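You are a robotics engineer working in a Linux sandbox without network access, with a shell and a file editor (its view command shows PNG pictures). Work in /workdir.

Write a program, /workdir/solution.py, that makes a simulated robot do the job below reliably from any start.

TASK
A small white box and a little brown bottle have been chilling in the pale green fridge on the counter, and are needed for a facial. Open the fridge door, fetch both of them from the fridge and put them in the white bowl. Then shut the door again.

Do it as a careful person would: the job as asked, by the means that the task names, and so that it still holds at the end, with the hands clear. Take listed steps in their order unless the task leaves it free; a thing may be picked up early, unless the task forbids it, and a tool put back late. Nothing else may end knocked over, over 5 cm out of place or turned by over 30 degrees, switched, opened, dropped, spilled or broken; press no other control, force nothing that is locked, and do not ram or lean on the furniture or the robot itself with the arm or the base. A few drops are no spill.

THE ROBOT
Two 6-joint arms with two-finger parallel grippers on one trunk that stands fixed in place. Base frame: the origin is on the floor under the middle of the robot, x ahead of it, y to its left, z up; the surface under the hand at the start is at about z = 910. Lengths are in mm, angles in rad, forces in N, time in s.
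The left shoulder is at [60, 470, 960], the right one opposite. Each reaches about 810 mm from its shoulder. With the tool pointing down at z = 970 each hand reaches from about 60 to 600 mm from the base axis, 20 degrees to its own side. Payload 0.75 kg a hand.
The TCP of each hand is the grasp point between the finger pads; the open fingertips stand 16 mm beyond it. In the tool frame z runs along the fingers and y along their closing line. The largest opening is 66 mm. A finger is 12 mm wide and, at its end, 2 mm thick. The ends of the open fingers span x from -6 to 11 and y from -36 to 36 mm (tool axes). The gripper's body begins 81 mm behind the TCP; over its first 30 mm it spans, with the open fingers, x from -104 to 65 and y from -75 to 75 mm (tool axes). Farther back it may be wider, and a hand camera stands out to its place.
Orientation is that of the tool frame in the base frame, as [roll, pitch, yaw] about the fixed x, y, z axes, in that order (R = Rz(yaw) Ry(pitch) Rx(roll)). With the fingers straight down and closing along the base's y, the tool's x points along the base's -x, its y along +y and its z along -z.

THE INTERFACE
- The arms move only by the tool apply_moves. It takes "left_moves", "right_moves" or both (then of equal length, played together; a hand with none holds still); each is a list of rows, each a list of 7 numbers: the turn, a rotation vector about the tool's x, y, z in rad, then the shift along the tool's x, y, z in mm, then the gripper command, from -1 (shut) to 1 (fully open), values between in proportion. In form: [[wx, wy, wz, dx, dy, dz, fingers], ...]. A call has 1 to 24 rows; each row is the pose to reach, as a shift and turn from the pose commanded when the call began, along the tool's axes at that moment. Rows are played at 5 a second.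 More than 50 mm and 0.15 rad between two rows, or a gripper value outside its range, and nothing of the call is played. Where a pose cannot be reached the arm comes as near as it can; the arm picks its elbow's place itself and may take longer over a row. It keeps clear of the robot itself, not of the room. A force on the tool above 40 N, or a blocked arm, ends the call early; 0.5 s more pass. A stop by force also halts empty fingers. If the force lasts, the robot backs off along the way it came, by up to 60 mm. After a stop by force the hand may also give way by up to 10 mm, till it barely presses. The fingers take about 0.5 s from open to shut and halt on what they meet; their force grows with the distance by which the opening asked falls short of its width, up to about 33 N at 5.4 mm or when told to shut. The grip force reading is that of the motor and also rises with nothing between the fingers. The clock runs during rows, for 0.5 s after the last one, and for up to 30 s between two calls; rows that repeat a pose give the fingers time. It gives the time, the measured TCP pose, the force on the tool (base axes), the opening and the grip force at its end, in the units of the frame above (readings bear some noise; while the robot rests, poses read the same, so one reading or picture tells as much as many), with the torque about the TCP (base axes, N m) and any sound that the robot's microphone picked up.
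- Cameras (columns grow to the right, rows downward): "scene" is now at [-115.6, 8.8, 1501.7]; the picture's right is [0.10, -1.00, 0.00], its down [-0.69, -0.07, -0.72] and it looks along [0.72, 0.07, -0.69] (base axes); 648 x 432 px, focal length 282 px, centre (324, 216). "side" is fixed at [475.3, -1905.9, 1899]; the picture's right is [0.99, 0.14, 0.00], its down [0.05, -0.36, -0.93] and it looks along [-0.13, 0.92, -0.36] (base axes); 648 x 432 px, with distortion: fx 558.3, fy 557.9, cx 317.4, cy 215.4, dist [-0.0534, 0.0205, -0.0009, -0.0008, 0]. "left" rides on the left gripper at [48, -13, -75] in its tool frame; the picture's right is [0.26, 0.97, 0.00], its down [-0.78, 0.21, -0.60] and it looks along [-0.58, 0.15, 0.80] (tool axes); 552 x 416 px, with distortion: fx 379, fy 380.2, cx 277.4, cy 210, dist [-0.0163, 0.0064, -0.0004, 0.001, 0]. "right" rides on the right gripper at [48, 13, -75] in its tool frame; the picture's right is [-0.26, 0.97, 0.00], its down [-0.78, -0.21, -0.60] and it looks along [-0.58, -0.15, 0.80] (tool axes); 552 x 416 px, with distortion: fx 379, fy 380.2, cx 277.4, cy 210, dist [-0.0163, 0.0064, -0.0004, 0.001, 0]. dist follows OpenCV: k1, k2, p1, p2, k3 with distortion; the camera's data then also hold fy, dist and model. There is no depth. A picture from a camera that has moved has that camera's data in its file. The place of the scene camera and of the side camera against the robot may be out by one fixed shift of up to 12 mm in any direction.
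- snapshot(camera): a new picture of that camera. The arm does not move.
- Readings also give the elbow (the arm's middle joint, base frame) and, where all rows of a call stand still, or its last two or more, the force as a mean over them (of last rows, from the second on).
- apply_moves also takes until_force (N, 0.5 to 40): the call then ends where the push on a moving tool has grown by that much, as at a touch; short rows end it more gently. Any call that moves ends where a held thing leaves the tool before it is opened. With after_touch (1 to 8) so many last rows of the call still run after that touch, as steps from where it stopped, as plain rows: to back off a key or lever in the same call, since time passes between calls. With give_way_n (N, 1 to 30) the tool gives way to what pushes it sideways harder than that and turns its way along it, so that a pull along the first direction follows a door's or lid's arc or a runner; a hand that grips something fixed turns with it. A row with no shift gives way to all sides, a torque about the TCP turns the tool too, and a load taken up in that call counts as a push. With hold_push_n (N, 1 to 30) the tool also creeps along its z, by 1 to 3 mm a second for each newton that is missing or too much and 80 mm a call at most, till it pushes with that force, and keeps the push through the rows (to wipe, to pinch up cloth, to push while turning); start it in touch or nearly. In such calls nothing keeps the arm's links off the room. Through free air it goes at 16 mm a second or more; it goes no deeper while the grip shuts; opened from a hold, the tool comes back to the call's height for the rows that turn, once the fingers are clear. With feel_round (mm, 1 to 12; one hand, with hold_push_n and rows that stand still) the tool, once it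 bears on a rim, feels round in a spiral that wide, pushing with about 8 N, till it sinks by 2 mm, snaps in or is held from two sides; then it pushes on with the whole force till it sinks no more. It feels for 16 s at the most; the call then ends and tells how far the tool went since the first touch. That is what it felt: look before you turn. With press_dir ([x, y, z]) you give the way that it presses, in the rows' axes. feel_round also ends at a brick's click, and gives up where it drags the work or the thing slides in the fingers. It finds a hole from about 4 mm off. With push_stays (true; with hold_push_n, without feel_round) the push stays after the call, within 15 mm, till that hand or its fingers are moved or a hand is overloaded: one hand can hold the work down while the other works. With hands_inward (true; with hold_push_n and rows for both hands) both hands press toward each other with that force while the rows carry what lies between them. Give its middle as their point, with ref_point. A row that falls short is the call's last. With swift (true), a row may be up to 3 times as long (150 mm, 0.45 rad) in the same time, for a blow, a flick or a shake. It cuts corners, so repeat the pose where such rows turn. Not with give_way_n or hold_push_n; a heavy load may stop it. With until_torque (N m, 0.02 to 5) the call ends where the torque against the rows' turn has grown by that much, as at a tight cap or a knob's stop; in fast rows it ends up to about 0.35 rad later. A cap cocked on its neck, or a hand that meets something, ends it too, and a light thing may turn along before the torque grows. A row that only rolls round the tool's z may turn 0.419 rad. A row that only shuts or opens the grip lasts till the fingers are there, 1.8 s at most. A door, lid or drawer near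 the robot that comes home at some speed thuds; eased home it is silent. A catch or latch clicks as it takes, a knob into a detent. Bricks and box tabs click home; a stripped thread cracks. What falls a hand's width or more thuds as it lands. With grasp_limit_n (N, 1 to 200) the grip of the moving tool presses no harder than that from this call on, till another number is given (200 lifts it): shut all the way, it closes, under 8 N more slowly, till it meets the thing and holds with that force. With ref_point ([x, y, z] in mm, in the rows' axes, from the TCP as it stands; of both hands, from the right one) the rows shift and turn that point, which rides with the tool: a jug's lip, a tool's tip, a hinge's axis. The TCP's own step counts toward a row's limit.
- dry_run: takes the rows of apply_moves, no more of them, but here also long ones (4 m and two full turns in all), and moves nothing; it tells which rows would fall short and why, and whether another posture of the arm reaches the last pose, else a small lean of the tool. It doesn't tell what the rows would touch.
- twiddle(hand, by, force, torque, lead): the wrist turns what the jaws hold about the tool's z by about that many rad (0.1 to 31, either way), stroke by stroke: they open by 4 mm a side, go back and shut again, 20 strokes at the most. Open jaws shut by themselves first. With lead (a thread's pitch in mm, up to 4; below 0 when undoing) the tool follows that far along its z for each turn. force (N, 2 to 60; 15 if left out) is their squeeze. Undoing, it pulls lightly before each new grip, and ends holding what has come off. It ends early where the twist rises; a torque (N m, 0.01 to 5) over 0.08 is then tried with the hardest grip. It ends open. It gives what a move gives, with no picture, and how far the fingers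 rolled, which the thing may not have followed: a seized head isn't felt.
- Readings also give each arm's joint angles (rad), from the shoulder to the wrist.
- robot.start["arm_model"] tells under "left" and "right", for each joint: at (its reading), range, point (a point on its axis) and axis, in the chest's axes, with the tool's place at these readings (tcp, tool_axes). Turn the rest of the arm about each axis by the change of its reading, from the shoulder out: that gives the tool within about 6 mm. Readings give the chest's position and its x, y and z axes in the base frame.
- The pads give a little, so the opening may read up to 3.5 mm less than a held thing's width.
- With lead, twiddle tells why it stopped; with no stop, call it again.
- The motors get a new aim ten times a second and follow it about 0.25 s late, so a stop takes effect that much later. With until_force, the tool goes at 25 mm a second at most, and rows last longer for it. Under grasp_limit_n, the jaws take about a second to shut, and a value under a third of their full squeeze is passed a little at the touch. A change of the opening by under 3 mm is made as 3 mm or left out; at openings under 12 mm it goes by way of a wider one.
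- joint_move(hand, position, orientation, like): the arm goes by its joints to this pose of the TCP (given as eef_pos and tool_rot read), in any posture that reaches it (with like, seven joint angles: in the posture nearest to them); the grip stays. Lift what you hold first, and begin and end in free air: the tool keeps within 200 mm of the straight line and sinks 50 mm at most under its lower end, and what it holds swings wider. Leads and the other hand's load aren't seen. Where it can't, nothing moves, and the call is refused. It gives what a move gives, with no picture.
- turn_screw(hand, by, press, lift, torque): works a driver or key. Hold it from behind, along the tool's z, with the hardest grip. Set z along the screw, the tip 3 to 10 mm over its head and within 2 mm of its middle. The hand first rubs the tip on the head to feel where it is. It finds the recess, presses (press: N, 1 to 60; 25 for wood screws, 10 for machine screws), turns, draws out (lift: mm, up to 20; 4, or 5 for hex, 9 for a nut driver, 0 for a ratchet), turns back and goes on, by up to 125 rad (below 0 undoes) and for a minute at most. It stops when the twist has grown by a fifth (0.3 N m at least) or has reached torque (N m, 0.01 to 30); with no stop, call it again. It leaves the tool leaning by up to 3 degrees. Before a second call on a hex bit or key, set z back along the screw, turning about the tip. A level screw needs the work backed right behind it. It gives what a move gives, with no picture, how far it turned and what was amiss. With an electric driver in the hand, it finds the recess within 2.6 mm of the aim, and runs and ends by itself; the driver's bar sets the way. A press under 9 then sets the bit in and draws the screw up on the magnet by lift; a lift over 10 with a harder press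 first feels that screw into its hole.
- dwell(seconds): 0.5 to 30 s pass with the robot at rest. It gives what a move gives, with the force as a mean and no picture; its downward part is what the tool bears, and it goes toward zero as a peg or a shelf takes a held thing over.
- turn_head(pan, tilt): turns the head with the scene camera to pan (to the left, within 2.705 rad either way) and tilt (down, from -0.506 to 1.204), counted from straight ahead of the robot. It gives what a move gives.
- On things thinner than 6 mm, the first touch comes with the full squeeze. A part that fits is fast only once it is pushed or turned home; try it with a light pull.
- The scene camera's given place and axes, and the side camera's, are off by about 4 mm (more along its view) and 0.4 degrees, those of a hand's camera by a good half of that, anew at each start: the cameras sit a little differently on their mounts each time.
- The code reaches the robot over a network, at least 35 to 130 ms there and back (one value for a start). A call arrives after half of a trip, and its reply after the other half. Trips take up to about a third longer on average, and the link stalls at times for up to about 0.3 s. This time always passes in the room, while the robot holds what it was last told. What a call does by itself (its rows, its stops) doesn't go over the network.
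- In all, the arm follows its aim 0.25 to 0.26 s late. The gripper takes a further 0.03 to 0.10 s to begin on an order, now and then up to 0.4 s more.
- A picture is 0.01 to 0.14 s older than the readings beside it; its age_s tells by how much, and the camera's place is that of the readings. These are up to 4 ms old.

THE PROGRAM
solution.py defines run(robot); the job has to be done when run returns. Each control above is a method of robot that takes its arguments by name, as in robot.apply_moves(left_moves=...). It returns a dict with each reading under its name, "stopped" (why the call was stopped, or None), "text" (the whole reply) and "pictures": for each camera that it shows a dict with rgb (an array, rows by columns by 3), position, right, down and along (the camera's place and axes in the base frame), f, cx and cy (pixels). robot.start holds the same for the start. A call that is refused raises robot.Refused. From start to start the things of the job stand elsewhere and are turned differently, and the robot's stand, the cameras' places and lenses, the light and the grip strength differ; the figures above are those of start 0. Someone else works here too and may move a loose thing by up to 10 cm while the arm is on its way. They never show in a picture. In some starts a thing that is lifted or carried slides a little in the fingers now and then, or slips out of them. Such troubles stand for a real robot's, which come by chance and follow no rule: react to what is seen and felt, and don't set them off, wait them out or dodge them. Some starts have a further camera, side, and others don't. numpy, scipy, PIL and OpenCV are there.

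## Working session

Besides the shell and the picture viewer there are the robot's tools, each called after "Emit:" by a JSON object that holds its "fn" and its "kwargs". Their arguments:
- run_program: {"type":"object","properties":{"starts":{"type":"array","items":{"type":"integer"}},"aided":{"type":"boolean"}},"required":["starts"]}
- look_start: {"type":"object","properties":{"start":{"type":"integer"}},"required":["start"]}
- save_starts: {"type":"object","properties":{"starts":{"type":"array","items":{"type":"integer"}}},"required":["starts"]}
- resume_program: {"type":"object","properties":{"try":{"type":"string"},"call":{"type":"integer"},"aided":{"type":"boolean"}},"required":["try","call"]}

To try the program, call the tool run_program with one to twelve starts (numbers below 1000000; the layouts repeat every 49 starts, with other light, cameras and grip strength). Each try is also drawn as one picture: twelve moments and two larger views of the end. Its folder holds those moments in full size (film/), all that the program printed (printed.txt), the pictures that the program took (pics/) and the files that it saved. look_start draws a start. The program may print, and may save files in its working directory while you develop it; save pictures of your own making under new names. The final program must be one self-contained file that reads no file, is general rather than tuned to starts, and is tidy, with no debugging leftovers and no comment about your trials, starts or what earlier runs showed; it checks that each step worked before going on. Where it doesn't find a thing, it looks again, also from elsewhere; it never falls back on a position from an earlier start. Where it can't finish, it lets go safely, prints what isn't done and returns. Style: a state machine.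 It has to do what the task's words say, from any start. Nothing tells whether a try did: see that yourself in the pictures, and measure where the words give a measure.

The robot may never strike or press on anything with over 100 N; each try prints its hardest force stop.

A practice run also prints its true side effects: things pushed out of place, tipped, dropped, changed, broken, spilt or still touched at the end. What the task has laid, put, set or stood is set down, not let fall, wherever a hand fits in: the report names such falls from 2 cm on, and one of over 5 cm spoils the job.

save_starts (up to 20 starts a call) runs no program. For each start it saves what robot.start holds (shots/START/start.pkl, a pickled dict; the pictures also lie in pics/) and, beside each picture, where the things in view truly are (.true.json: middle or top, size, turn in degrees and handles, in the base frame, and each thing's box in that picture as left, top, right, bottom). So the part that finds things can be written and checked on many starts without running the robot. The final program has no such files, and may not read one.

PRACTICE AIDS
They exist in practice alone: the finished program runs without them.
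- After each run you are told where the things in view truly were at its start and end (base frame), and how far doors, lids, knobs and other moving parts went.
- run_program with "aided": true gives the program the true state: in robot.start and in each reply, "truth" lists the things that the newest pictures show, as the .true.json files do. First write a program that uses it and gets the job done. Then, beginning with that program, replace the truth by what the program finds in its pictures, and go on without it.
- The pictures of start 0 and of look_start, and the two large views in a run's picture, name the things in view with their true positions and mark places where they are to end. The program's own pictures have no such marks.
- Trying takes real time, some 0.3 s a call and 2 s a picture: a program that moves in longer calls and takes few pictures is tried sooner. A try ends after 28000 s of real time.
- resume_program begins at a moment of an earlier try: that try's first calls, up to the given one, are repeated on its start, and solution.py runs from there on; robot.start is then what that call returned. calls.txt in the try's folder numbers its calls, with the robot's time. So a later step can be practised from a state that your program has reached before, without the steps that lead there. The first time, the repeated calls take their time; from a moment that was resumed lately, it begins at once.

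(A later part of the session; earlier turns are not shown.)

View /workdir/m.png

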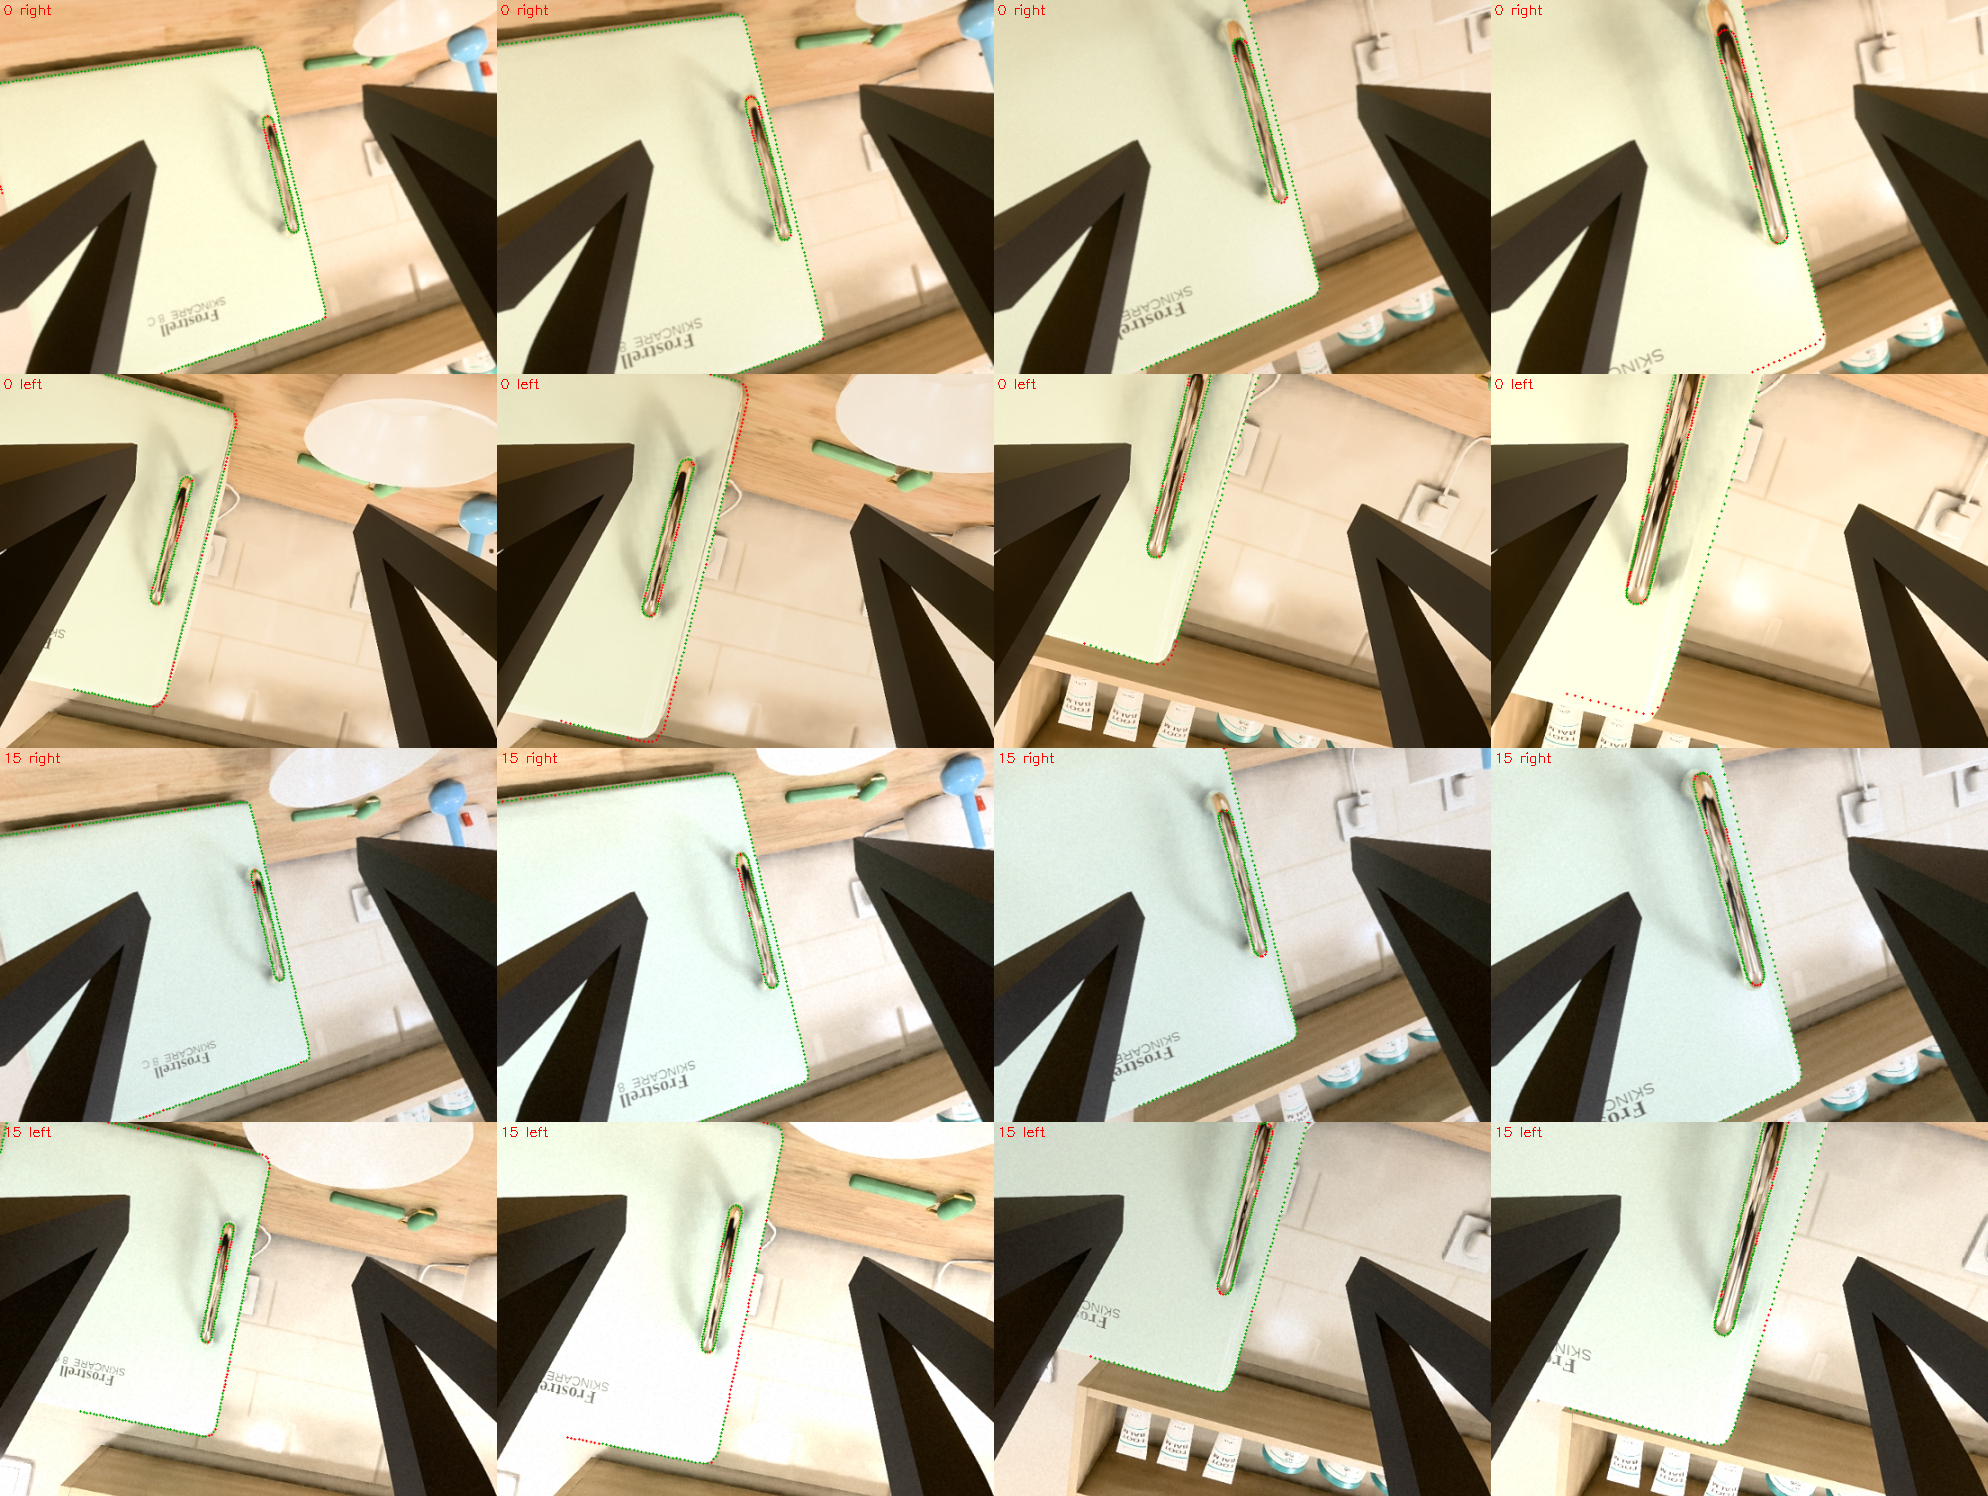

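```bash
cd /workdir && cat mk.sh && wc -l src/*.py && cat src/a_head.py src/b_vision.py
```

```text
cat src/a_head.py src/b_vision.py src/c_arm.py src/d_job.py src/z_dev.py > solution.py
   74 src/a_head.py
  235 src/b_vision.py
  135 src/c_arm.py
  625 src/d_job.py
   44 src/z_dev.py
 1113 total
"""Fetch the bottle and the box from the little fridge, stand them in the bowl, shut the door.

The head camera finds things roughly; each hand then finds them again with its own camera,
because a hand truly lies some way from where its motors say it is. Lengths are in mm and
angles in degrees.
"""
import copy
from collections import Counter

import cv2
import numpy as np
from scipy.ndimage import gaussian_filter1d
from scipy.spatial.transform import Rotation


# ---------------------------------------------------------------- geometry

def vec(*values):
    return np.array(values, float)


def unit(v):
    return v / np.linalg.norm(v)


def flat(v):
    return vec(v[0], v[1], 0)


def turn(axis, degrees):
    return Rotation.from_rotvec(np.asarray(axis, float) * np.radians(degrees)).as_matrix()


def spin(degrees):
    return turn(UP, degrees)


def bearing(v):
    return np.degrees(np.arctan2(v[1], v[0]))


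def tool(heading, pitch, roll=0):
    """Tool axes for fingers that point along a heading and down from level by pitch."""
    return spin(heading) @ turn((0, 1, 0), 90 + pitch) @ spin(roll)


def span(half, step):
    """Steps from -half to half, zero among them."""
    return step * np.arange(-(half // step), half // step + 1)


def grid(*axes):
    return np.stack(np.meshgrid(*axes, indexing='ij'), -1).reshape(-1, len(axes)).astype(float)


def cuboid(low, high):
    return grid(*zip(low, high))


def rounded(low, high, radius):
    ways = np.array([unit(w) for w in grid(*[(-1, 0, 1)] * 3) if w.any()])
    corners = cuboid(np.add(low, radius), np.subtract(high, radius))
    return (corners[:, None] + radius * ways).reshape(-1, 3)


def lathe(profile, sides=24):
    a = np.linspace(0, 2 * np.pi, sides, endpoint=False)
    return np.concatenate([np.c_[r * np.cos(a), r * np.sin(a), np.full(sides, z)] for r, z in profile])


UP = vec(0, 0, 1)
LEVEL = np.eye(3)
COUNTER = 910.0

class Pose:
    def __init__(self, pos, rot=LEVEL):
        self.pos, self.rot = np.array(pos, float), rot

    def at(self, points):
        return self.pos + np.asarray(points, float) @ self.rot.T

    def local(self, points):
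        return (np.asarray(points, float) - self.pos) @ self.rot

    def moved(self, by):
        return Pose(self.pos + by, self.rot)

    @property
    def yaw(self):
        return bearing(self.rot[:, 0])

    @property
    def lean(self):
        return np.degrees(np.arccos(np.clip(self.rot[2, 2], -1, 1)))


# ---------------------------------------------------------------- what the things look like
# A model is a list of convex parts, each with the colour map in which it stands out. The fridge
# and the bowl have their origin at their foot, the door at its hinge, the rest in their middle.

HINGE = vec(-170, -132, 0)
BAR = vec(-28, 242, 155)
DOOR_SWEEP = 268.5
FRIDGE_FLOOR = 48.0
SHUT_FRIDGE = [('mint', rounded((-170, -135, 15), (140, 135, 310), 10))]
CABINET = [('mint', rounded((-140, -135, 15), (140, 135, 310), 10)),
           ('shade', cuboid((-140, -110, FRIDGE_FLOOR), (-139, 110, 285)))]
DOOR = [('mint', rounded((0, -3, 15), (26, 267, 310), 10))]
HANDLE = [('steel', lathe([(2, -55), (4, -53), (4.9, -50), (4.9, 50), (4, 53), (2, 55)], 16)),
          ('mint', DOOR[0][1] - BAR)]

BOWL_RADIUS, BOWL_HEIGHT, BOWL_FLOOR = 70.0, 56.0, 7.0
BOWL = [('pale', lathe([(70, 56), (70, 54), (63, 30), (52, 12), (42, 1)], 36))]

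ARCH = [(-16, 12.5 * np.cos(a), 18 + 12.5 * np.sin(a)) for a in np.linspace(0, np.pi, 13)]
LABEL = np.array(ARCH + [(-16, -12.5, -16), (-16, 12.5, -16)])
CARTON = cuboid((-16, -17.5, -52.5), (16, 17.5, 52.5))
FLASK = lathe([(14.5, -46.5), (14.5, 2.5), (8.4, 27.5), (4, 46.5)])
BOTTLE = [('amber', lathe([(14.5, -1.5), (14.5, 2.5), (13.3, 7.5), (10.8, 11.2), (8, 13)])),
          ('gold', lathe([(8.4, 13), (8.4, 27.5)])),
          ('black', lathe([(5.2, 28), (5.2, 43.5), (3, 46.5)]))]


def door_pose(fridge, angle):
    return Pose(fridge.at(HINGE), fridge.rot @ spin(angle))


# ---------------------------------------------------------------- vision

class View:
    """A picture with its camera, and colour maps that hardly depend on brightness and colour cast."""

    def __init__(self, picture):
        self.pos = np.array(picture['position'], float)
        u, _, vt = np.linalg.svd(np.array([picture['right'], picture['down'], picture['along']], float))
        self.axes = u @ vt
        self.focal = vec(picture['f'], picture.get('fy') or picture['f'])
        self.centre = vec(picture['cx'], picture['cy'])
        self.dist = np.zeros(5) if picture.get('dist') is None else np.array(picture['dist'], float)
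        rgb = np.asarray(picture['rgb'], np.float32)
        self.hidden = np.zeros(rgb.shape[:2], np.uint8)
        self.colour = np.log(cv2.GaussianBlur(rgb, (0, 0), 0.6) + 12)
        r, g, b = np.moveaxis(self.colour, -1, 0)
        light = (r + g + b) / 3
        bright = light >= np.percentile(light, 60)
        light, cool, red = (m - np.median(m[bright]) for m in (light, b - r, r - g))
        green = -red - 0.25 * cool
        self.maps = {'mint': np.clip(green, -0.06, 0.1) * 10 + np.clip(cool, -0.3, 0.15) * 2,
                     'shade': np.clip(-light, -0.1, 0.8) * 2.5,
                     'steel': -np.clip(green, -0.1, 0.1) * 7 - np.clip(cool, -0.5, 0.15) * 1.5 + np.clip(-light - 0.15, 0, 0.6),
                     'pale': np.clip(cool, -0.4, 0.3) * 4,
                     'blue': np.clip(cool, 0, 0.6) * 2.2,
                     'amber': np.clip(red, 0, 0.6) * 1.6 + np.clip(-light, 0, 1.2) * 0.4,
                     'gold': np.clip(-cool - 1.6 * red, 0, 0.6) * 2,
                     'black': np.clip(-light - np.clip(-cool, 0, 2), 0, 1.6) * 1.2,
                     'white': light * 2.5 + np.clip(red, -0.1, 0.06) * 8}

    def project(self, points):
        q = (np.asarray(points, float) - self.pos) @ self.axes.T
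        n = q[..., :2] / np.maximum(q[..., 2:], 5)
        r2 = np.minimum((n ** 2).sum(-1, keepdims=True), 2)
        return n * (1 + r2 * (self.dist[0] + r2 * self.dist[1])) * self.focal + self.centre - 0.5

    def ray(self, pixel):
        n = (np.asarray(pixel, float) + 0.5 - self.centre) / self.focal
        n = n / (1 + (n @ n) * (self.dist[0] + (n @ n) * self.dist[1]))
        return unit(np.append(n, 1) @ self.axes)

    def hide(self, points, margin=3):
        hull = cv2.convexHull(np.clip(self.project(points), -5000, 5000).astype(np.int32))
        cv2.fillConvexPoly(self.hidden, hull, 1)
        cv2.polylines(self.hidden, [hull], True, 1, 2 * margin + 1)

    def hide_fingers(self, pos, rot, width):
        edges_of_finger = ((8, 0, 17), (8, 3, 17), (25, 0, -30), (20, 22, -34), (27, 0, -52), (24, 28, -52))
        for side in (-1, 1):
            self.hide(Pose(pos, rot).at([(a * x, side * (width / 2 + 1 + y), z) for x, y, z in edges_of_finger for a in (-1, 1)]))

    def hide_robot(self):
        """The arms are the only large black things near the work."""
        dark = cv2.morphologyEx((self.maps['black'] > 0.6).astype(np.uint8), cv2.MORPH_OPEN, np.ones((7, 7), np.uint8))
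        self.hidden |= cv2.dilate(dark, np.ones((9, 9), np.uint8))

    def hide_unchanged(self, earlier):
        change = cv2.GaussianBlur(self.colour - earlier.colour, (0, 0), 1.0)
        change = np.abs(change - np.median(change, axis=(0, 1))).max(2) > 0.14
        self.hidden |= 1 - cv2.dilate(change.astype(np.uint8), np.ones((9, 9), np.uint8))

    def copy(self):
        twin = copy.copy(self)
        twin.hidden = self.hidden.copy()
        return twin

    def shows(self, points):
        return sample(self.hidden, self.project(points)[None], 1)[0] == 0


def sample(image, pixels, outside=0):
    uv = np.asarray(pixels, np.float32)
    return cv2.remap(image, uv[..., 0], uv[..., 1], cv2.INTER_LINEAR, borderMode=cv2.BORDER_CONSTANT, borderValue=outside)


def outline(view, part, pose, spacing=3.0):
    """Points of a convex part along its outline in the picture, with the outline's outward normals."""
    uv = view.project(pose.at(part)).astype(np.float32)
    i = cv2.convexHull(uv, returnPoints=False)[:, 0]
    j = np.roll(i, -1)
    edge = uv[j] - uv[i]
    length = np.linalg.norm(edge, axis=1) + 1e-9
    ends = np.r_[0, np.cumsum(length)]
    n = int(np.clip(ends[-1] / spacing, 12, 1000 / spacing))
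    along = (np.arange(n) + 0.5) * ends[-1] / n
    k = np.searchsorted(ends, along) - 1
    f = ((along - ends[k]) / length[k])[:, None]
    return part[i[k]] * (1 - f) + part[j[k]] * f, np.c_[edge[k, 1], -edge[k, 0]] / length[k, None]


def search(view, model, spots, turns=(LEVEL,), gap=2.5, spacing=8.0):
    """The pose among these whose outlines have the most contrast, and that contrast."""
    best, score = None, -np.inf
    maps = {name: np.where(view.hidden > 0, np.nan, cv2.GaussianBlur(view.maps[name], (0, 0), gap / 2)).astype(np.float32)
            for name, _ in model}
    for rot in turns:
        for some in np.array_split(spots, 1 + len(spots) // 800):
            total = 0
            for name, part in model:
                points, normals = outline(view, part, Pose(some.mean(0), rot), spacing)
                uv = view.project(some[:, None] + points @ rot.T)
                step = sample(maps[name], uv - gap * normals, np.nan) - sample(maps[name], uv + gap * normals, np.nan)
                seen = np.isfinite(step)
                total = total + np.where(seen, np.clip(step, -0.4, 0.7), 0).sum(1) / (0.6 * seen.sum(1) + 0.4 * len(points)) / len(model)
            if total.max() > score:
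                best, score = Pose(some[total.argmax()], rot), total.max()
    return best, score


def edges(view, model, pose, reach):
    """For points on the model's outlines: normal, nearest edge in the picture, its strength, and whether it is in view."""
    found = []
    offsets = np.arange(-reach - 1.5, reach + 1.6, 0.5)
    for name, part in model:
        points, normals = outline(view, part, pose)
        uv = view.project(pose.at(points))
        lines = uv[:, None] + offsets[:, None] * normals[:, None]
        covered = sample(view.hidden, lines, 1)
        slope = -5 * gaussian_filter1d(sample(view.maps[name], lines), 1.6, axis=1, order=1, mode='nearest')
        slope[cv2.dilate(covered, np.ones((1, 7), np.uint8)) > 0] = 0
        k = np.clip((slope * np.exp(-0.5 * (offsets / reach) ** 2)).argmax(1), 1, len(offsets) - 2)
        a, b, c = (slope[np.arange(len(k)), k + d] for d in (-1, 0, 1))
        peak = offsets[k] + 0.5 * np.clip(0.5 * (a - c) / np.minimum(a - 2 * b + c, -1e-6), -1, 1)
        seen = covered[:, len(offsets) // 2] == 0
        found.append((points, normals, uv + peak[:, None] * normals, np.clip(b / 0.35, 0, 1) * seen, seen))
    return [np.concatenate(column) for column in zip(*found)]


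def fit(view, model, guess, slack, twist, reaches=(9, 6, 4, 3, 2.5)):
    """Pull the model's outlines onto the picture's edges. Gives the pose and the share of the outline that agrees.

    slack (mm) and twist (degrees) tell how far the pose may plausibly be from the guess, along and about x, y and z.
    """
    spread = np.r_[slack, np.radians(twist)]
    change = np.zeros(6)

    def changed(x):
        return Pose(guess.pos + x[:3], Rotation.from_rotvec(x[3:]).as_matrix() @ guess.rot)

    def misses(x):
        return ((view.project(changed(x).at(points)) - targets) * normals).sum(1)

    for reach in reaches:
        points, normals, targets, strength, seen = edges(view, model, changed(change), reach)
        for _ in range(3):
            miss = misses(change)
            slopes = np.stack([(misses(change + step) - miss) / step.sum() for step in np.diag([0.1] * 3 + [1e-3] * 3)], 1)
            weight = strength / (1 + (miss / max(0.8, reach / 3)) ** 2) / max(1.5, reach / 3) ** 2
            change = change - np.linalg.solve(slopes.T @ (weight[:, None] * slopes) + np.diag(spread ** -2),
                                              slopes.T @ (weight * miss) + change / spread ** 2)
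    agrees = (strength > 0.4) & (abs(misses(change)) < 1.5)
    return changed(change), agrees.sum() / max(seen.sum(), 0.5 * len(seen))


def find_on_counter(view, model, guess, reach, twist):
    """Find a large thing that stands on the counter, within reach and twist of where it is expected."""
    for step, turn_step in ((7, 5), (3, 2)):
        spots = guess.pos + grid(span(reach, step), span(reach, step), [0])
        guess, score = search(view, model, spots, [spin(a) @ guess.rot for a in span(twist, turn_step)], spacing=6)
        reach, twist = min(reach, 12), min(twist, 4)
    pose, share = fit(view, model, guess, (12, 12, 0.7), (0.2, 0.2, 3 if twist else 0.1), (5, 4, 3, 2.5))
    return Pose(flat(pose.pos) + UP * COUNTER, spin(pose.yaw)), share, score


def find_handle(view, guess, reach):
    ahead = unit(flat(guess.pos - view.pos))
    spots = guess.pos + grid(span(24, 8), span(reach, 2), span(25, 5)) @ np.array([ahead, np.cross(UP, ahead), UP])
    rough, _ = search(view, HANDLE, spots, [turn(ahead, a) @ guess.rot for a in span(9, 3)], gap=4)
    return fit(view, HANDLE, rough, (10, 10, 10), (3, 3, 3))


def find_near(view, model, guess, reach, turns=(LEVEL,), twist=(4, 4, 0.1)):
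    """Find a small thing in a hand camera's picture, within reach of where it is expected."""
    sight = guess.pos - view.pos
    ahead = unit(sight)
    step = np.linalg.norm(sight) / 75
    offsets = grid(span(reach * 2 / 3, 10), span(reach, step), span(reach, step))
    across = unit(np.cross(view.axes[1], ahead))
    spots = guess.pos + offsets @ np.array([ahead, across, np.cross(ahead, across)])
    rough, _ = search(view, model, spots, [rot @ guess.rot for rot in turns], gap=5)
    return fit(view, model, rough, (10, 10, 10), twist)
```

```bash
cd /workdir && cat src/c_arm.py src/z_dev.py
```

```text
# ---------------------------------------------------------------- arms

UPPER_ARM, FOREARM, HAND = np.hypot(60, 300), 300.0, 200.0
FULL_STRETCH = 604.0
WIDE = 66.0
SAG = vec(0, 0, 4)


class Trouble(Exception):
    """A step did not work; the text tells how."""


class Arm:
    """One arm. Its poses are in its own readings: the head camera's frame plus `shift`.

    `goal` is where the hand should be, and `aim`, which is the goal plus `lead`, is what the motors are told.
    """

    def __init__(self, robot, side):
        self.robot, self.side = robot, side
        self.sign = 1 if side == 'left' else -1
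        self.shoulder = vec(60, 470 * self.sign, 960)
        self.lead, self.shift, self.opening = SAG, vec(0, 0, 0), WIDE
        self.heard_click = False
        self.read(robot.start)
        self.stay()

    def read(self, reply):
        self.pos = np.array(reply[self.side + '_eef_pos'], float)
        self.rot = Rotation.from_euler('xyz', reply[self.side + '_tool_rot']).as_matrix()
        self.force = np.array(reply[self.side + '_contact_force'], float)
        self.angles = np.array(reply[self.side + '_joint angles'], float)
        self.width = reply[self.side + '_grip_width']
        self.stopped = reply.get('stopped')
        self.heard_click |= any('heard' in line and 'click' in line for line in reply.get('text', '').splitlines())

    def stay(self):
        """After a stop the robot aims at where the hand is."""
        self.aim, self.goal, self.goal_rot = self.pos.copy(), self.pos - self.lead, self.rot.copy()

    def wrist(self, pos, rot):
        return pos - rot[:, 2] * HAND - self.shoulder

    def stretch(self, pos, rot):
        return np.linalg.norm(self.wrist(pos, rot))

    def joints(self, pos, rot):
        """Joint angles (rad) with the elbow up and the wrist bent the usual way."""
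        w = self.wrist(pos, rot)
        bend = np.arccos(np.clip((w @ w - UPPER_ARM ** 2 - FOREARM ** 2) / (2 * UPPER_ARM * FOREARM), -1, 1))
        lean = np.arctan2(np.hypot(w[0], w[1]), w[2]) - np.arctan2(FOREARM * np.sin(bend), UPPER_ARM + FOREARM * np.cos(bend))
        m = (spin(bearing(w)) @ turn((0, 1, 0), np.degrees(lean + bend))).T @ rot
        crank, s = np.arctan2(60, 300), -self.sign
        return vec(s * np.radians(bearing(w)), lean - crank, 0, bend + crank, s * np.arctan2(m[1, 2], m[0, 2]),
                   np.arccos(np.clip(m[2, 2], -1, 1)), s * np.arctan2(m[2, 1], -m[2, 0]))

    def leeway(self, pos, rot):
        """How far the pose is from the ends of the arm's reach and joints, and from a straight wrist, roughly in mm."""
        q = self.joints(pos, rot)
        return min(0.6 * (600 - self.stretch(pos, rot)), 60 * (q[5] - 0.3), 60 * (2.15 - q[5]), 120 * (3.02 - abs(q[6])))

    def within_reach(self, pos, rot):
        w = self.wrist(pos, rot)
        return pos - unit(w) * max(0, np.linalg.norm(w) - FULL_STRETCH)

    def try_follow(self, poses, step=30, opening=None, rest=0, **options):
        """Go through the poses in straight lines. False if the robot stopped on the way."""
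        if opening is not None:
            self.opening = min(opening, WIDE)
        path, pos0, rot0 = [], self.aim, self.goal_rot
        for pos, rot in poses:
            pos = self.within_reach(pos + self.lead, rot)
            swing = Rotation.from_matrix(rot0.T @ rot).as_rotvec()
            n = int(max(np.linalg.norm(pos - pos0) / step, np.linalg.norm(swing) / 0.12)) + 1
            path += [(pos0 + (pos - pos0) * f, rot0 @ Rotation.from_rotvec(swing * f).as_matrix())
                     for f in np.arange(1, n + 1) / n]
            pos0, rot0 = pos, rot
        path += path[-1:] * rest
        self.goal = np.array(poses[-1][0], float)
        while path:
            part, path = path[:24], path[24:]
            axes = self.goal_rot.T
            rows = [[*Rotation.from_matrix(axes @ rot).as_rotvec().tolist(), *(axes @ (pos - self.aim)).tolist(),
                     float(self.opening / WIDE * 2 - 1)] for pos, rot in part]
            self.read(self.robot.apply_moves(**{self.side + '_moves': rows}, **options))
            if self.stopped:
                self.stay()
                return False
            self.aim, self.goal_rot = part[-1]
        return True

    def follow(self, poses, **options):
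        if not self.try_follow(poses, **options):
            raise Trouble(f'the {self.side} arm was stopped: {self.stopped}')

    def move(self, pos, rot=None, **options):
        self.follow([(pos, self.goal_rot if rot is None else rot)], **options)

    def settle(self, tolerance=2.5, tries=2):
        """In free air, aim past the goal by as much as the soft joints fall short of it."""
        for _ in range(tries):
            miss = self.within_reach(self.goal, self.goal_rot) - self.pos
            if np.linalg.norm(miss) < tolerance:
                break
            self.lead = np.clip(self.lead + 0.8 * miss, (-9, -9, -8), (9, 9, 18))
            self.try_follow([(self.goal, self.goal_rot)], rest=1)

    def relax(self):
        """Stop pushing sideways."""
        self.lead = UP * self.lead[2]
        self.try_follow([(flat(self.pos) + UP * self.goal[2], self.goal_rot)], step=12, rest=1)

    def grip(self, opening, **options):
        self.try_follow([(self.goal, self.goal_rot)], opening=opening, rest=1, **options)

    def travel(self, pos, rot, **options):
        """Go to a pose through free air; by the joints where the wrist has far to turn."""
        self.lead = SAG
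        angles = self.joints(pos, rot)
        if np.abs(angles - self.angles)[4:].max() < 1.2:
            return self.move(pos, rot, step=45, **options)
        self.read(self.robot.joint_move(hand=self.side, position=(pos + self.lead).tolist(), like=angles.tolist(),
                                        orientation=Rotation.from_matrix(rot).as_euler('xyz').tolist()))
        if self.stopped:
            self.stay()
            raise Trouble(f'the {self.side} arm was stopped: {self.stopped}')
        self.aim, self.goal, self.goal_rot = pos + self.lead, pos.copy(), rot

    def look(self, past_fingers=True):
        view = View(self.robot.snapshot(camera=self.side)['pictures'][self.side])
        if past_fingers:
            view.hide_fingers(self.pos, self.rot, self.width)
        return view


# ---------------------------------------------------------------- DEV ONLY
import pickle, sys
np.set_printoptions(precision=1, suppress=True, linewidth=220)
TR = {}
NAMES = {'skincare fridge door': 'door', 'skincare fridge': 'fridge', 'eye gel box': 'box', 'lavender oil bottle': 'bottle', 'manicure soak bowl': 'bowl'}
def log(*a):
    with open('log.txt', 'a') as f: print(*a, file=f)
def caller():
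    f = sys._getframe(2); out = []
    while f is not None and f.f_code.co_name not in ('run', '_run'):
        if f.f_code.co_name not in ('follow', 'try_follow', 'move', 'call', '<lambda>', '<listcomp>', '<genexpr>'): out.append(f.f_code.co_name)
        f = f.f_back
    return '.'.join(out[::-1][-3:])
class Spy:
    def __init__(s, robot):
        s.robot = robot; s.start = robot.start; s.Refused = robot.Refused; s.n = 0; s.last = robot.start; s.job = None
    def __getattr__(s, name):
        def call(**k):
            r = getattr(s.robot, name)(**k); s.n += 1; tag = caller()
            for x in r.get('truth', []) or []:
                if x['name'] in NAMES: TR[NAMES[x['name']]] = x
            if name == 'snapshot':
                d = dict(r); d['arms'] = {h: (np.array(s.last[h + '_eef_pos']), Rotation.from_euler('xyz', s.last[h + '_tool_rot']).as_matrix(), s.last[h + '_grip_width'], s.last[h + '_joint angles']) for h in ('left', 'right')}
                d['TR'] = dict(TR); d['n'] = s.n
                with open('log.pkl', 'ab') as f: pickle.dump((tag, k['camera'], d), f)
                log(s.n, tag, 'SNAP', k['camera'], *['%s %s %s %s|' % (n, [int(c) for c in x['centre']], x.get('yaw', x.get('now')), x.get('tilt', '') or '') for n, x in TR.items()])
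            else:
                s.last = r
                hs = [k['hand']] if 'hand' in k else [h for h in ('left', 'right') if h + '_moves' in k]
                extra = [l[:160] for l in r['text'].split('\n') if not l.startswith(('left', 'right', 'chest', 'head', 'time_s', 'truth', 'stops so', 'stopped in'))]
                for h in hs:
                    a = getattr(s.job, h); p = np.array(r[h + '_eef_pos'])
                    log(s.n, tag, h[0], 't%.0f' % r['time_s'], 'at', p, 'err', p - a.goal, 'lead', a.lead, 'F', np.array(r[h + '_contact_force']), 'w', r[h + '_grip_width'], 'gf', r[h + '_finger_force'], 'q', np.round(r[h + '_joint angles'], 2).tolist(), ('STOP ' + r['stopped'][:110]) if r['stopped'] else '', *extra)
            return r
        return call
_Job = Job
class Job(_Job):
    def __init__(s, robot):
        robot.job = s
        _Job.__init__(s, robot)
_run = run
def run(robot):
    _run(Spy(robot))
```

```bash
cd /workdir && sed -n 1,330p src/d_job.py
```

```text
# ---------------------------------------------------------------- room for the hand

FRIDGE_BLOCKS = [((-140, 110, 0), (140, 135, 310)), ((-140, -135, 0), (140, -110, 310)),
                 ((-140, -135, 0), (140, 135, FRIDGE_FLOOR)), ((-140, -135, 285), (140, 135, 310)),
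                 ((-130, -110, 186), (140, 110, 194)), ((110, -135, 0), (140, 135, 310))]
HAND_BODY = np.concatenate([grid((-20, 20), span(75, 15), (-81, -96, -111)), cuboid((40, -30, -88), (65, 30, -68)),
                            cuboid((-104, -22, -90), (-50, 22, -81)), cuboid((-111, -22, -116), (-75, 22, -96)),
                            lathe([(35, -130), (35, -165), (35, -200)], 8)])


def finger_points(opening):
    return np.array([(x * a, y * (opening / 2 + b), z) for x in (-1, 1) for y in (-1, 1)
                     for a, b, z in ((6, 2, 16), (14, 9, 0), (21, 16, -16), (28, 22, -32), (25, 28, -60))])


def gap_to_block(points, low, high):
    beyond = np.maximum(np.subtract(low, points), np.subtract(points, high))
    return (np.linalg.norm(np.maximum(beyond, 0), axis=1) + np.minimum(beyond.max(1), 0)).min()


def gap_to_column(points, radius, low, high):
    beyond = np.c_[np.linalg.norm(points[:, :2], axis=1) - radius, np.maximum(low - points[:, 2], points[:, 2] - high)]
    return (np.linalg.norm(np.maximum(beyond, 0), axis=1) + np.minimum(beyond.max(1), 0)).min()


# ---------------------------------------------------------------- the two things to fetch

class Item:
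    """A thing to fetch. It is taken near its top, by fingers that lean toward its foot."""
    pose = None
    inside = True
    in_bowl = False

    @property
    def lying(self):
        return self.pose.lean > 45

    def grip_pose(self, pose, around, lean):
        rot = pose.rot @ tool(around, lean, 180)
        return pose.at(UP * self.grip_height) + rot[:, 2] * (-5 if self.lying else self.depth), rot

    def is_held(self, width):
        return self.widths[0] < width < self.widths[1]


class Bottle(Item):
    name, hull, colour = 'bottle', FLASK, 'amber'
    radius, half_width, half_height = 15, 14.5, 46.5
    grip_height, depth, opening, squeeze, widths = 20.5, 3, 46, 15, (5, 32)

    def model(self, inside, lying):
        return BOTTLE

    def headings(self):
        return [0]

    def misfit(self, around):
        return 0


class Box(Item):
    name, hull, colour = 'box', CARTON, 'blue'
    radius, half_width, half_height = 22, 16.5, 52.5
    grip_height, depth, opening, squeeze, widths = 33.5, 6, WIDE, 8, (26, 51)

    def model(self, inside, lying):
        faces = [('white' if inside else 'pale', CARTON)]
        return faces + [('blue', LABEL)] if inside and not lying else faces

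    def headings(self):
        return span(45, 15)

    def misfit(self, around):
        return abs((around + 45) % 90 - 45)


# ---------------------------------------------------------------- the job

DOOR_OPEN, HANDOVER = 95.0, 28.0
GRIP_ON_BAR = vec(0, 0, -8)
HEAD_POSES = ((0.12, 0.7), (-0.05, 0.62), (0.35, 0.8), (0.12, 0.5))
WAITING = vec(280, 300, 1200), tool(-5, 30, 180)
LYING = [spin(a) @ turn((0, 1, 0), 90) for a in range(0, 360, 15)]


class Job:
    """The states are the methods from `survey` on; each returns the name of the next one."""

    def __init__(self, robot):
        self.robot = robot
        self.left, self.right = Arm(robot, 'left'), Arm(robot, 'right')
        self.items = [Bottle(), Box()]
        self.item = self.plan = None
        self.fridge = self.bowl = self.bowl_shift = self.before = None
        self.angle = 0.0
        self.on_handle = None
        self.catch_is_stiff = self.door_is_shut = False
        self.tries = Counter()

    # -- looking with the head

    def overview(self):
        view = View(self.robot.snapshot(camera='scene')['pictures']['scene'])
        view.hide_robot()
        return view

    def overviews(self):
        """The usual picture, then others with the head turned elsewhere."""
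        yield self.overview()
        for pan, tilt in HEAD_POSES[1:]:
            self.robot.turn_head(pan=pan, tilt=tilt)
            view = self.overview()
            self.robot.turn_head(pan=HEAD_POSES[0][0], tilt=HEAD_POSES[0][1])
            yield view

    def see_bowl(self, view, reach=130):
        guess = self.bowl or Pose(vec(420, 230, COUNTER))
        bowl, share, score = find_on_counter(view, BOWL, guess, reach, 0)
        log('   see_bowl', bowl.pos, 'q%.2f s%.2f' % (share, score))
        if share > 0.6 and score > 0.3:
            self.bowl = bowl
        return self.bowl is bowl

    def see_cabinet(self, view):
        view = view.copy()
        view.hide(door_pose(self.fridge, self.angle).at(DOOR[0][1]))
        fridge, share, score = find_on_counter(view, CABINET, self.fridge, 50, 20)
        log('   see_cabinet', fridge.pos, round(fridge.yaw, 1), 'q%.2f s%.2f' % (share, score))
        if share > 0.35:
            self.fridge = fridge
        return self.fridge is fridge

    def see_door(self):
        """Measure the door's angle; the hands have to be away from it."""
        for view in self.overviews():
            door, share, score = find_on_counter(view, DOOR, door_pose(self.fridge, self.angle), 35, 30)
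            log('   see_door', door.pos, round(door.yaw, 1), 'q%.2f s%.2f' % (share, score))
            if share > 0.35:
                self.angle = door.yaw - self.fridge.yaw
                if not self.see_cabinet(view) or self.angle < 50:
                    self.fridge = Pose(door.pos - self.fridge.rot @ HINGE, self.fridge.rot)
                self.angle = door.yaw - self.fridge.yaw
                return
        raise Trouble("I can't see the door")

    def see_in_fridge(self, view, item):
        spots = self.fridge.at(grid(np.arange(-132, 80, 4), span(96, 3), [FRIDGE_FLOOR + item.half_height]))
        model = item.model(True, False)
        pose, score = search(view, model, spots, [self.fridge.rot], gap=1.5, spacing=2.5)
        log('   see_in_fridge', item.name, pose.pos, 's%.2f' % score)
        if score > 0.3:
            item.pose, item.inside = fit(view, model, pose, (5, 5, 0.5), (0.1, 0.1, 0.1), (2, 1.5))[0], True
        return score > 0.3

    def see_anywhere(self, view, item, gap=1.5):
        """Look for the item standing or lying, on the counter and on the fridge's floor."""
        view.hide(self.bowl.at(BOWL[0][1]), 1)
        for other in self.items:
            if other is not item and other.pose:
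                view.hide(other.pose.at(other.hull), 1)
        counter = grid(np.arange(200, 760, 4), np.arange(-340, 540, 4), [COUNTER])
        counter = counter[(np.abs(self.fridge.local(counter)[:, :2]) > (150, 145)).any(1)]
        floor = self.fridge.at(grid(np.arange(-136, 80, 4), span(96, 4), [FRIDGE_FLOOR]))
        best = 0.27
        for inside, surface in ((False, counter), (True, floor)):
            for lying, height, turns in ((False, item.half_height, [spin(a) for a in item.headings()]), (True, item.half_width, LYING)):
                spots = surface + UP * height
                spots = spots[np.concatenate([view.shows(some) for some in np.array_split(spots, 4)])]
                if len(spots):
                    pose, score = search(view, item.model(inside, lying), spots, turns, gap=gap, spacing=2 * gap)
                    log('   see_anywhere', item.name, inside, lying, len(spots), pose.pos, pose.rot[:, 2], 's%.2f' % score)
                    if score > best:
                        best, item.pose, item.inside = score, pose, inside
        return item.pose is not None

    # -- the door

    def park(self, arm):
        arm.travel(vec(260, 450 * arm.sign, 1200), tool(0, 75), opening=WIDE)

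    def handle(self, angle):
        door = door_pose(self.fridge, angle)
        return Pose(door.at(BAR), door.rot)

    def door_grip(self, arm, angle):
        """The hand's pose on the handle at this angle of the door."""
        pos = self.handle(angle).at(GRIP_ON_BAR) + arm.shift
        if arm is self.left:
            rot = tool(self.fridge.yaw - 8 + 0.7 * angle, 15)
        else:
            shut = self.handle(0).at(GRIP_ON_BAR)
            heading, pitch = next((pair for pair in ((20, 20), (25, 15), (30, 12), (35, 8))
                                   if arm.stretch(shut, tool(*pair)) < 575), (40, 5))
            rot = tool(heading + (85 - heading) * angle / DOOR_OPEN, pitch + (38 - pitch) * min(1, angle / 40))
        return pos - rot[:, 2] * 4, rot

    def door_hand(self, angle):
        """The right hand works the door, but for a nearly shut one that is out of its reach."""
        pos, rot = self.door_grip(self.right, 0)
        far = self.right.stretch(pos - self.right.shift, rot) > 580
        return self.left if far and angle < HANDOVER - 8 else self.right

    def take_handle(self, arm):
        if self.on_handle is arm:
            arm.grip(0, grasp_limit_n=200)
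        else:
            self.leave_handle()
            self.park(arm)
            pos, rot = self.door_grip(arm, self.angle)
            arm.follow([(pos - rot[:, 2] * 160 + vec(0, 60 * arm.sign, 60), rot), (pos - rot[:, 2] * 125, rot)],
                       step=45, opening=WIDE, rest=1)
            handle, found = self.handle(self.angle), False
            for reach, back, opening in ((50, 70, WIDE), (50, 25, 38)):
                arm.settle()
                seen, share = find_handle(arm.look(), handle.moved(arm.shift), 14 if found else reach)
                log('   handle', seen.pos - handle.pos, 'q%.2f' % share)
                if share > 0.45:
                    arm.shift, found = seen.pos - handle.pos, True
                elif not found and back < 50:
                    raise Trouble("I can't see the handle")
                pos, rot = self.door_grip(arm, self.angle)
                arm.move(pos - rot[:, 2] * back, step=20, opening=opening, rest=1)
            arm.settle()
            self.on_handle = arm
            arm.move(pos, step=12)
            arm.grip(0, grasp_limit_n=200)
            arm.shift, arm.lead = arm.shift + flat(arm.pos - pos), UP * arm.lead[2]
        self.check_handle(arm)

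    def check_handle(self, arm):
        if not 5 < arm.width < 16:
            raise Trouble('the handle is not between the fingers')

    def leave_handle(self):
        arm, self.on_handle = self.on_handle, None
        if arm:
            arm.relax()
            arm.grip(36)
            arm.try_follow([(arm.goal - arm.goal_rot[:, 2] * back + UP * up, arm.goal_rot) for back, up in ((35, 0), (90, 20))], step=20)
            self.park(arm)

    def soft_way(self, arm):
        """The part of a pull through the fridge's middle along which the arm is a soft spring: the turn of its waist."""
        way = unit(np.cross(UP, arm.wrist(arm.pos, arm.rot)))
        return way * (way @ unit(flat(self.handle(0).pos - self.fridge.pos)))

    def unlatch(self, arm):
        """Pull the door off its catch. False if the fridge would rather slide."""
        start, out, soft = arm.pos.copy(), -self.fridge.rot[:, 0], self.soft_way(arm)
        pos, rot = self.door_grip(arm, self.angle)
        for k in range(1, 9):
            arm.try_follow([(pos + soft * 6.5 * k + out * (4 + 1.2 * k), rot)])
            log('   advance %.1f T %.1f' % ((arm.pos - start) @ out, -arm.force @ soft))
            if (arm.pos - start) @ out > 11:
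                break
        for angle, part in ((4, 0.6), (6, 0.3), (8, 0)):
            pos, rot = self.door_grip(arm, angle)
            arm.try_follow([(pos + soft * 6.5 * k * part, rot)], step=8)
            log('   advance %.1f T %.1f' % ((arm.pos - start) @ out, -arm.force @ soft))
        self.check_handle(arm)
        expected = door_pose(self.fridge, 6)
        door, share, _ = find_on_counter(self.overview(), DOOR, expected, 35, 0)
        slid = abs(self.fridge.local(door.pos)[1] - HINGE[1]) if share > 0.2 else 0
        log('   slid %.1f q%.2f' % (slid, share))
        self.angle = 8.0
        return (arm.pos - start) @ out > 18 and slid < 11

    def hold_fridge(self, arm):
        """Lay the shut fingers on the edge of the fridge's top and bear down a little."""
        spot = self.fridge.at((-90, 120 * arm.sign, 325))
        rot = tool(bearing(spot - arm.shoulder) - 15 * arm.sign, 10)
        arm.follow([(spot - rot[:, 2] * 170 + UP * 40, rot), (spot + UP * 50, rot), (spot + UP * 15, rot)], step=40, opening=0)
        for _ in range(12):
            arm.move(arm.goal - UP * 6)
            if arm.force[2] > 20:
                return
        raise Trouble("I can't feel the top of the fridge")

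    def release_fridge(self, arm):
        above = flat(arm.goal) + UP * (COUNTER + 380)
        arm.try_follow([(above, arm.goal_rot), (above - flat(arm.goal_rot[:, 2]) * 170, arm.goal_rot)])
        self.park(arm)

    def swing(self, arm, angle):
        while abs(angle - self.angle) > 0.1:
            end = self.angle + np.clip(angle - self.angle, -32, 32)
            arm.follow([self.door_grip(arm, a) for a in np.linspace(self.angle, end, 9)[1:]], step=25)
            self.angle = end
            self.check_handle(arm)

    def press_home(self, arm):
        soft = self.soft_way(arm)
        for k in range(13):
            if arm.heard_click:
                break
            pos, rot = self.door_grip(arm, max(4.5 - 1.2 * k, -5))
            arm.try_follow([(pos - soft * 5 * max(0, k - 2), rot)])
        self.angle = 0.0

    # -- the items

    def room(self, pos, rot, item):
        """How far the left hand at this pose stays from everything but the item and what it rests on."""
        fingers = Pose(pos, rot).at(finger_points(item.opening))
        fingers[:, 2] += 14 * item.lying * (fingers[:, 2] < item.pose.pos[2] + 5)
        points = np.r_[fingers, Pose(pos, rot).at(HAND_BODY)]
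        local = self.fridge.local(points)
        gaps = [gap_to_block(local, *block) for block in FRIDGE_BLOCKS]
        gaps += [gap_to_block(door_pose(self.fridge, self.angle).local(points), (0, 0, 0), (26, 267, 310)),
                 gap_to_column(self.bowl.local(points), BOWL_RADIUS, 0, BOWL_HEIGHT), points[:, 2].min() - COUNTER]
        gaps += [gap_to_column(other.pose.local(points), other.radius, -other.half_height, other.half_height)
                 for other in self.items if other is not item and other.pose]
        return min(gaps)

    def plan_grip(self, item):
        """The best way to take the item: its merit, the item's pose, and the fingers' way round it and lean."""
        def merit(pose, around, lean):
            pos, rot = item.grip_pose(pose, around, lean)
            margin = min(self.left.leeway(pos + self.left.shift, rot), 16)
            if margin < -10 or rot[2, 2] > 0:
                return -100
            margin = min(margin, *(self.room(pos - rot[:, 2] * back, rot, item) + back / 10 for back in (0, 60)))
            over_counter = BOWL_FLOOR + item.half_height + item.grip_height + (HAND_BODY @ tool(0, lean, 180)[2]).min()
            askew = item.misfit(around) * (1 if item.lying else 0.05) + 30 * abs(rot[2, 1])
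            return margin + 0.4 * (min(over_counter, 22) - 22) - askew - 0.03 * abs(lean - 20)

        poses = [item.pose]
        if item.lying and item.hull is CARTON:
            poses.append(Pose(item.pose.pos, spin(180) @ item.pose.rot))
```

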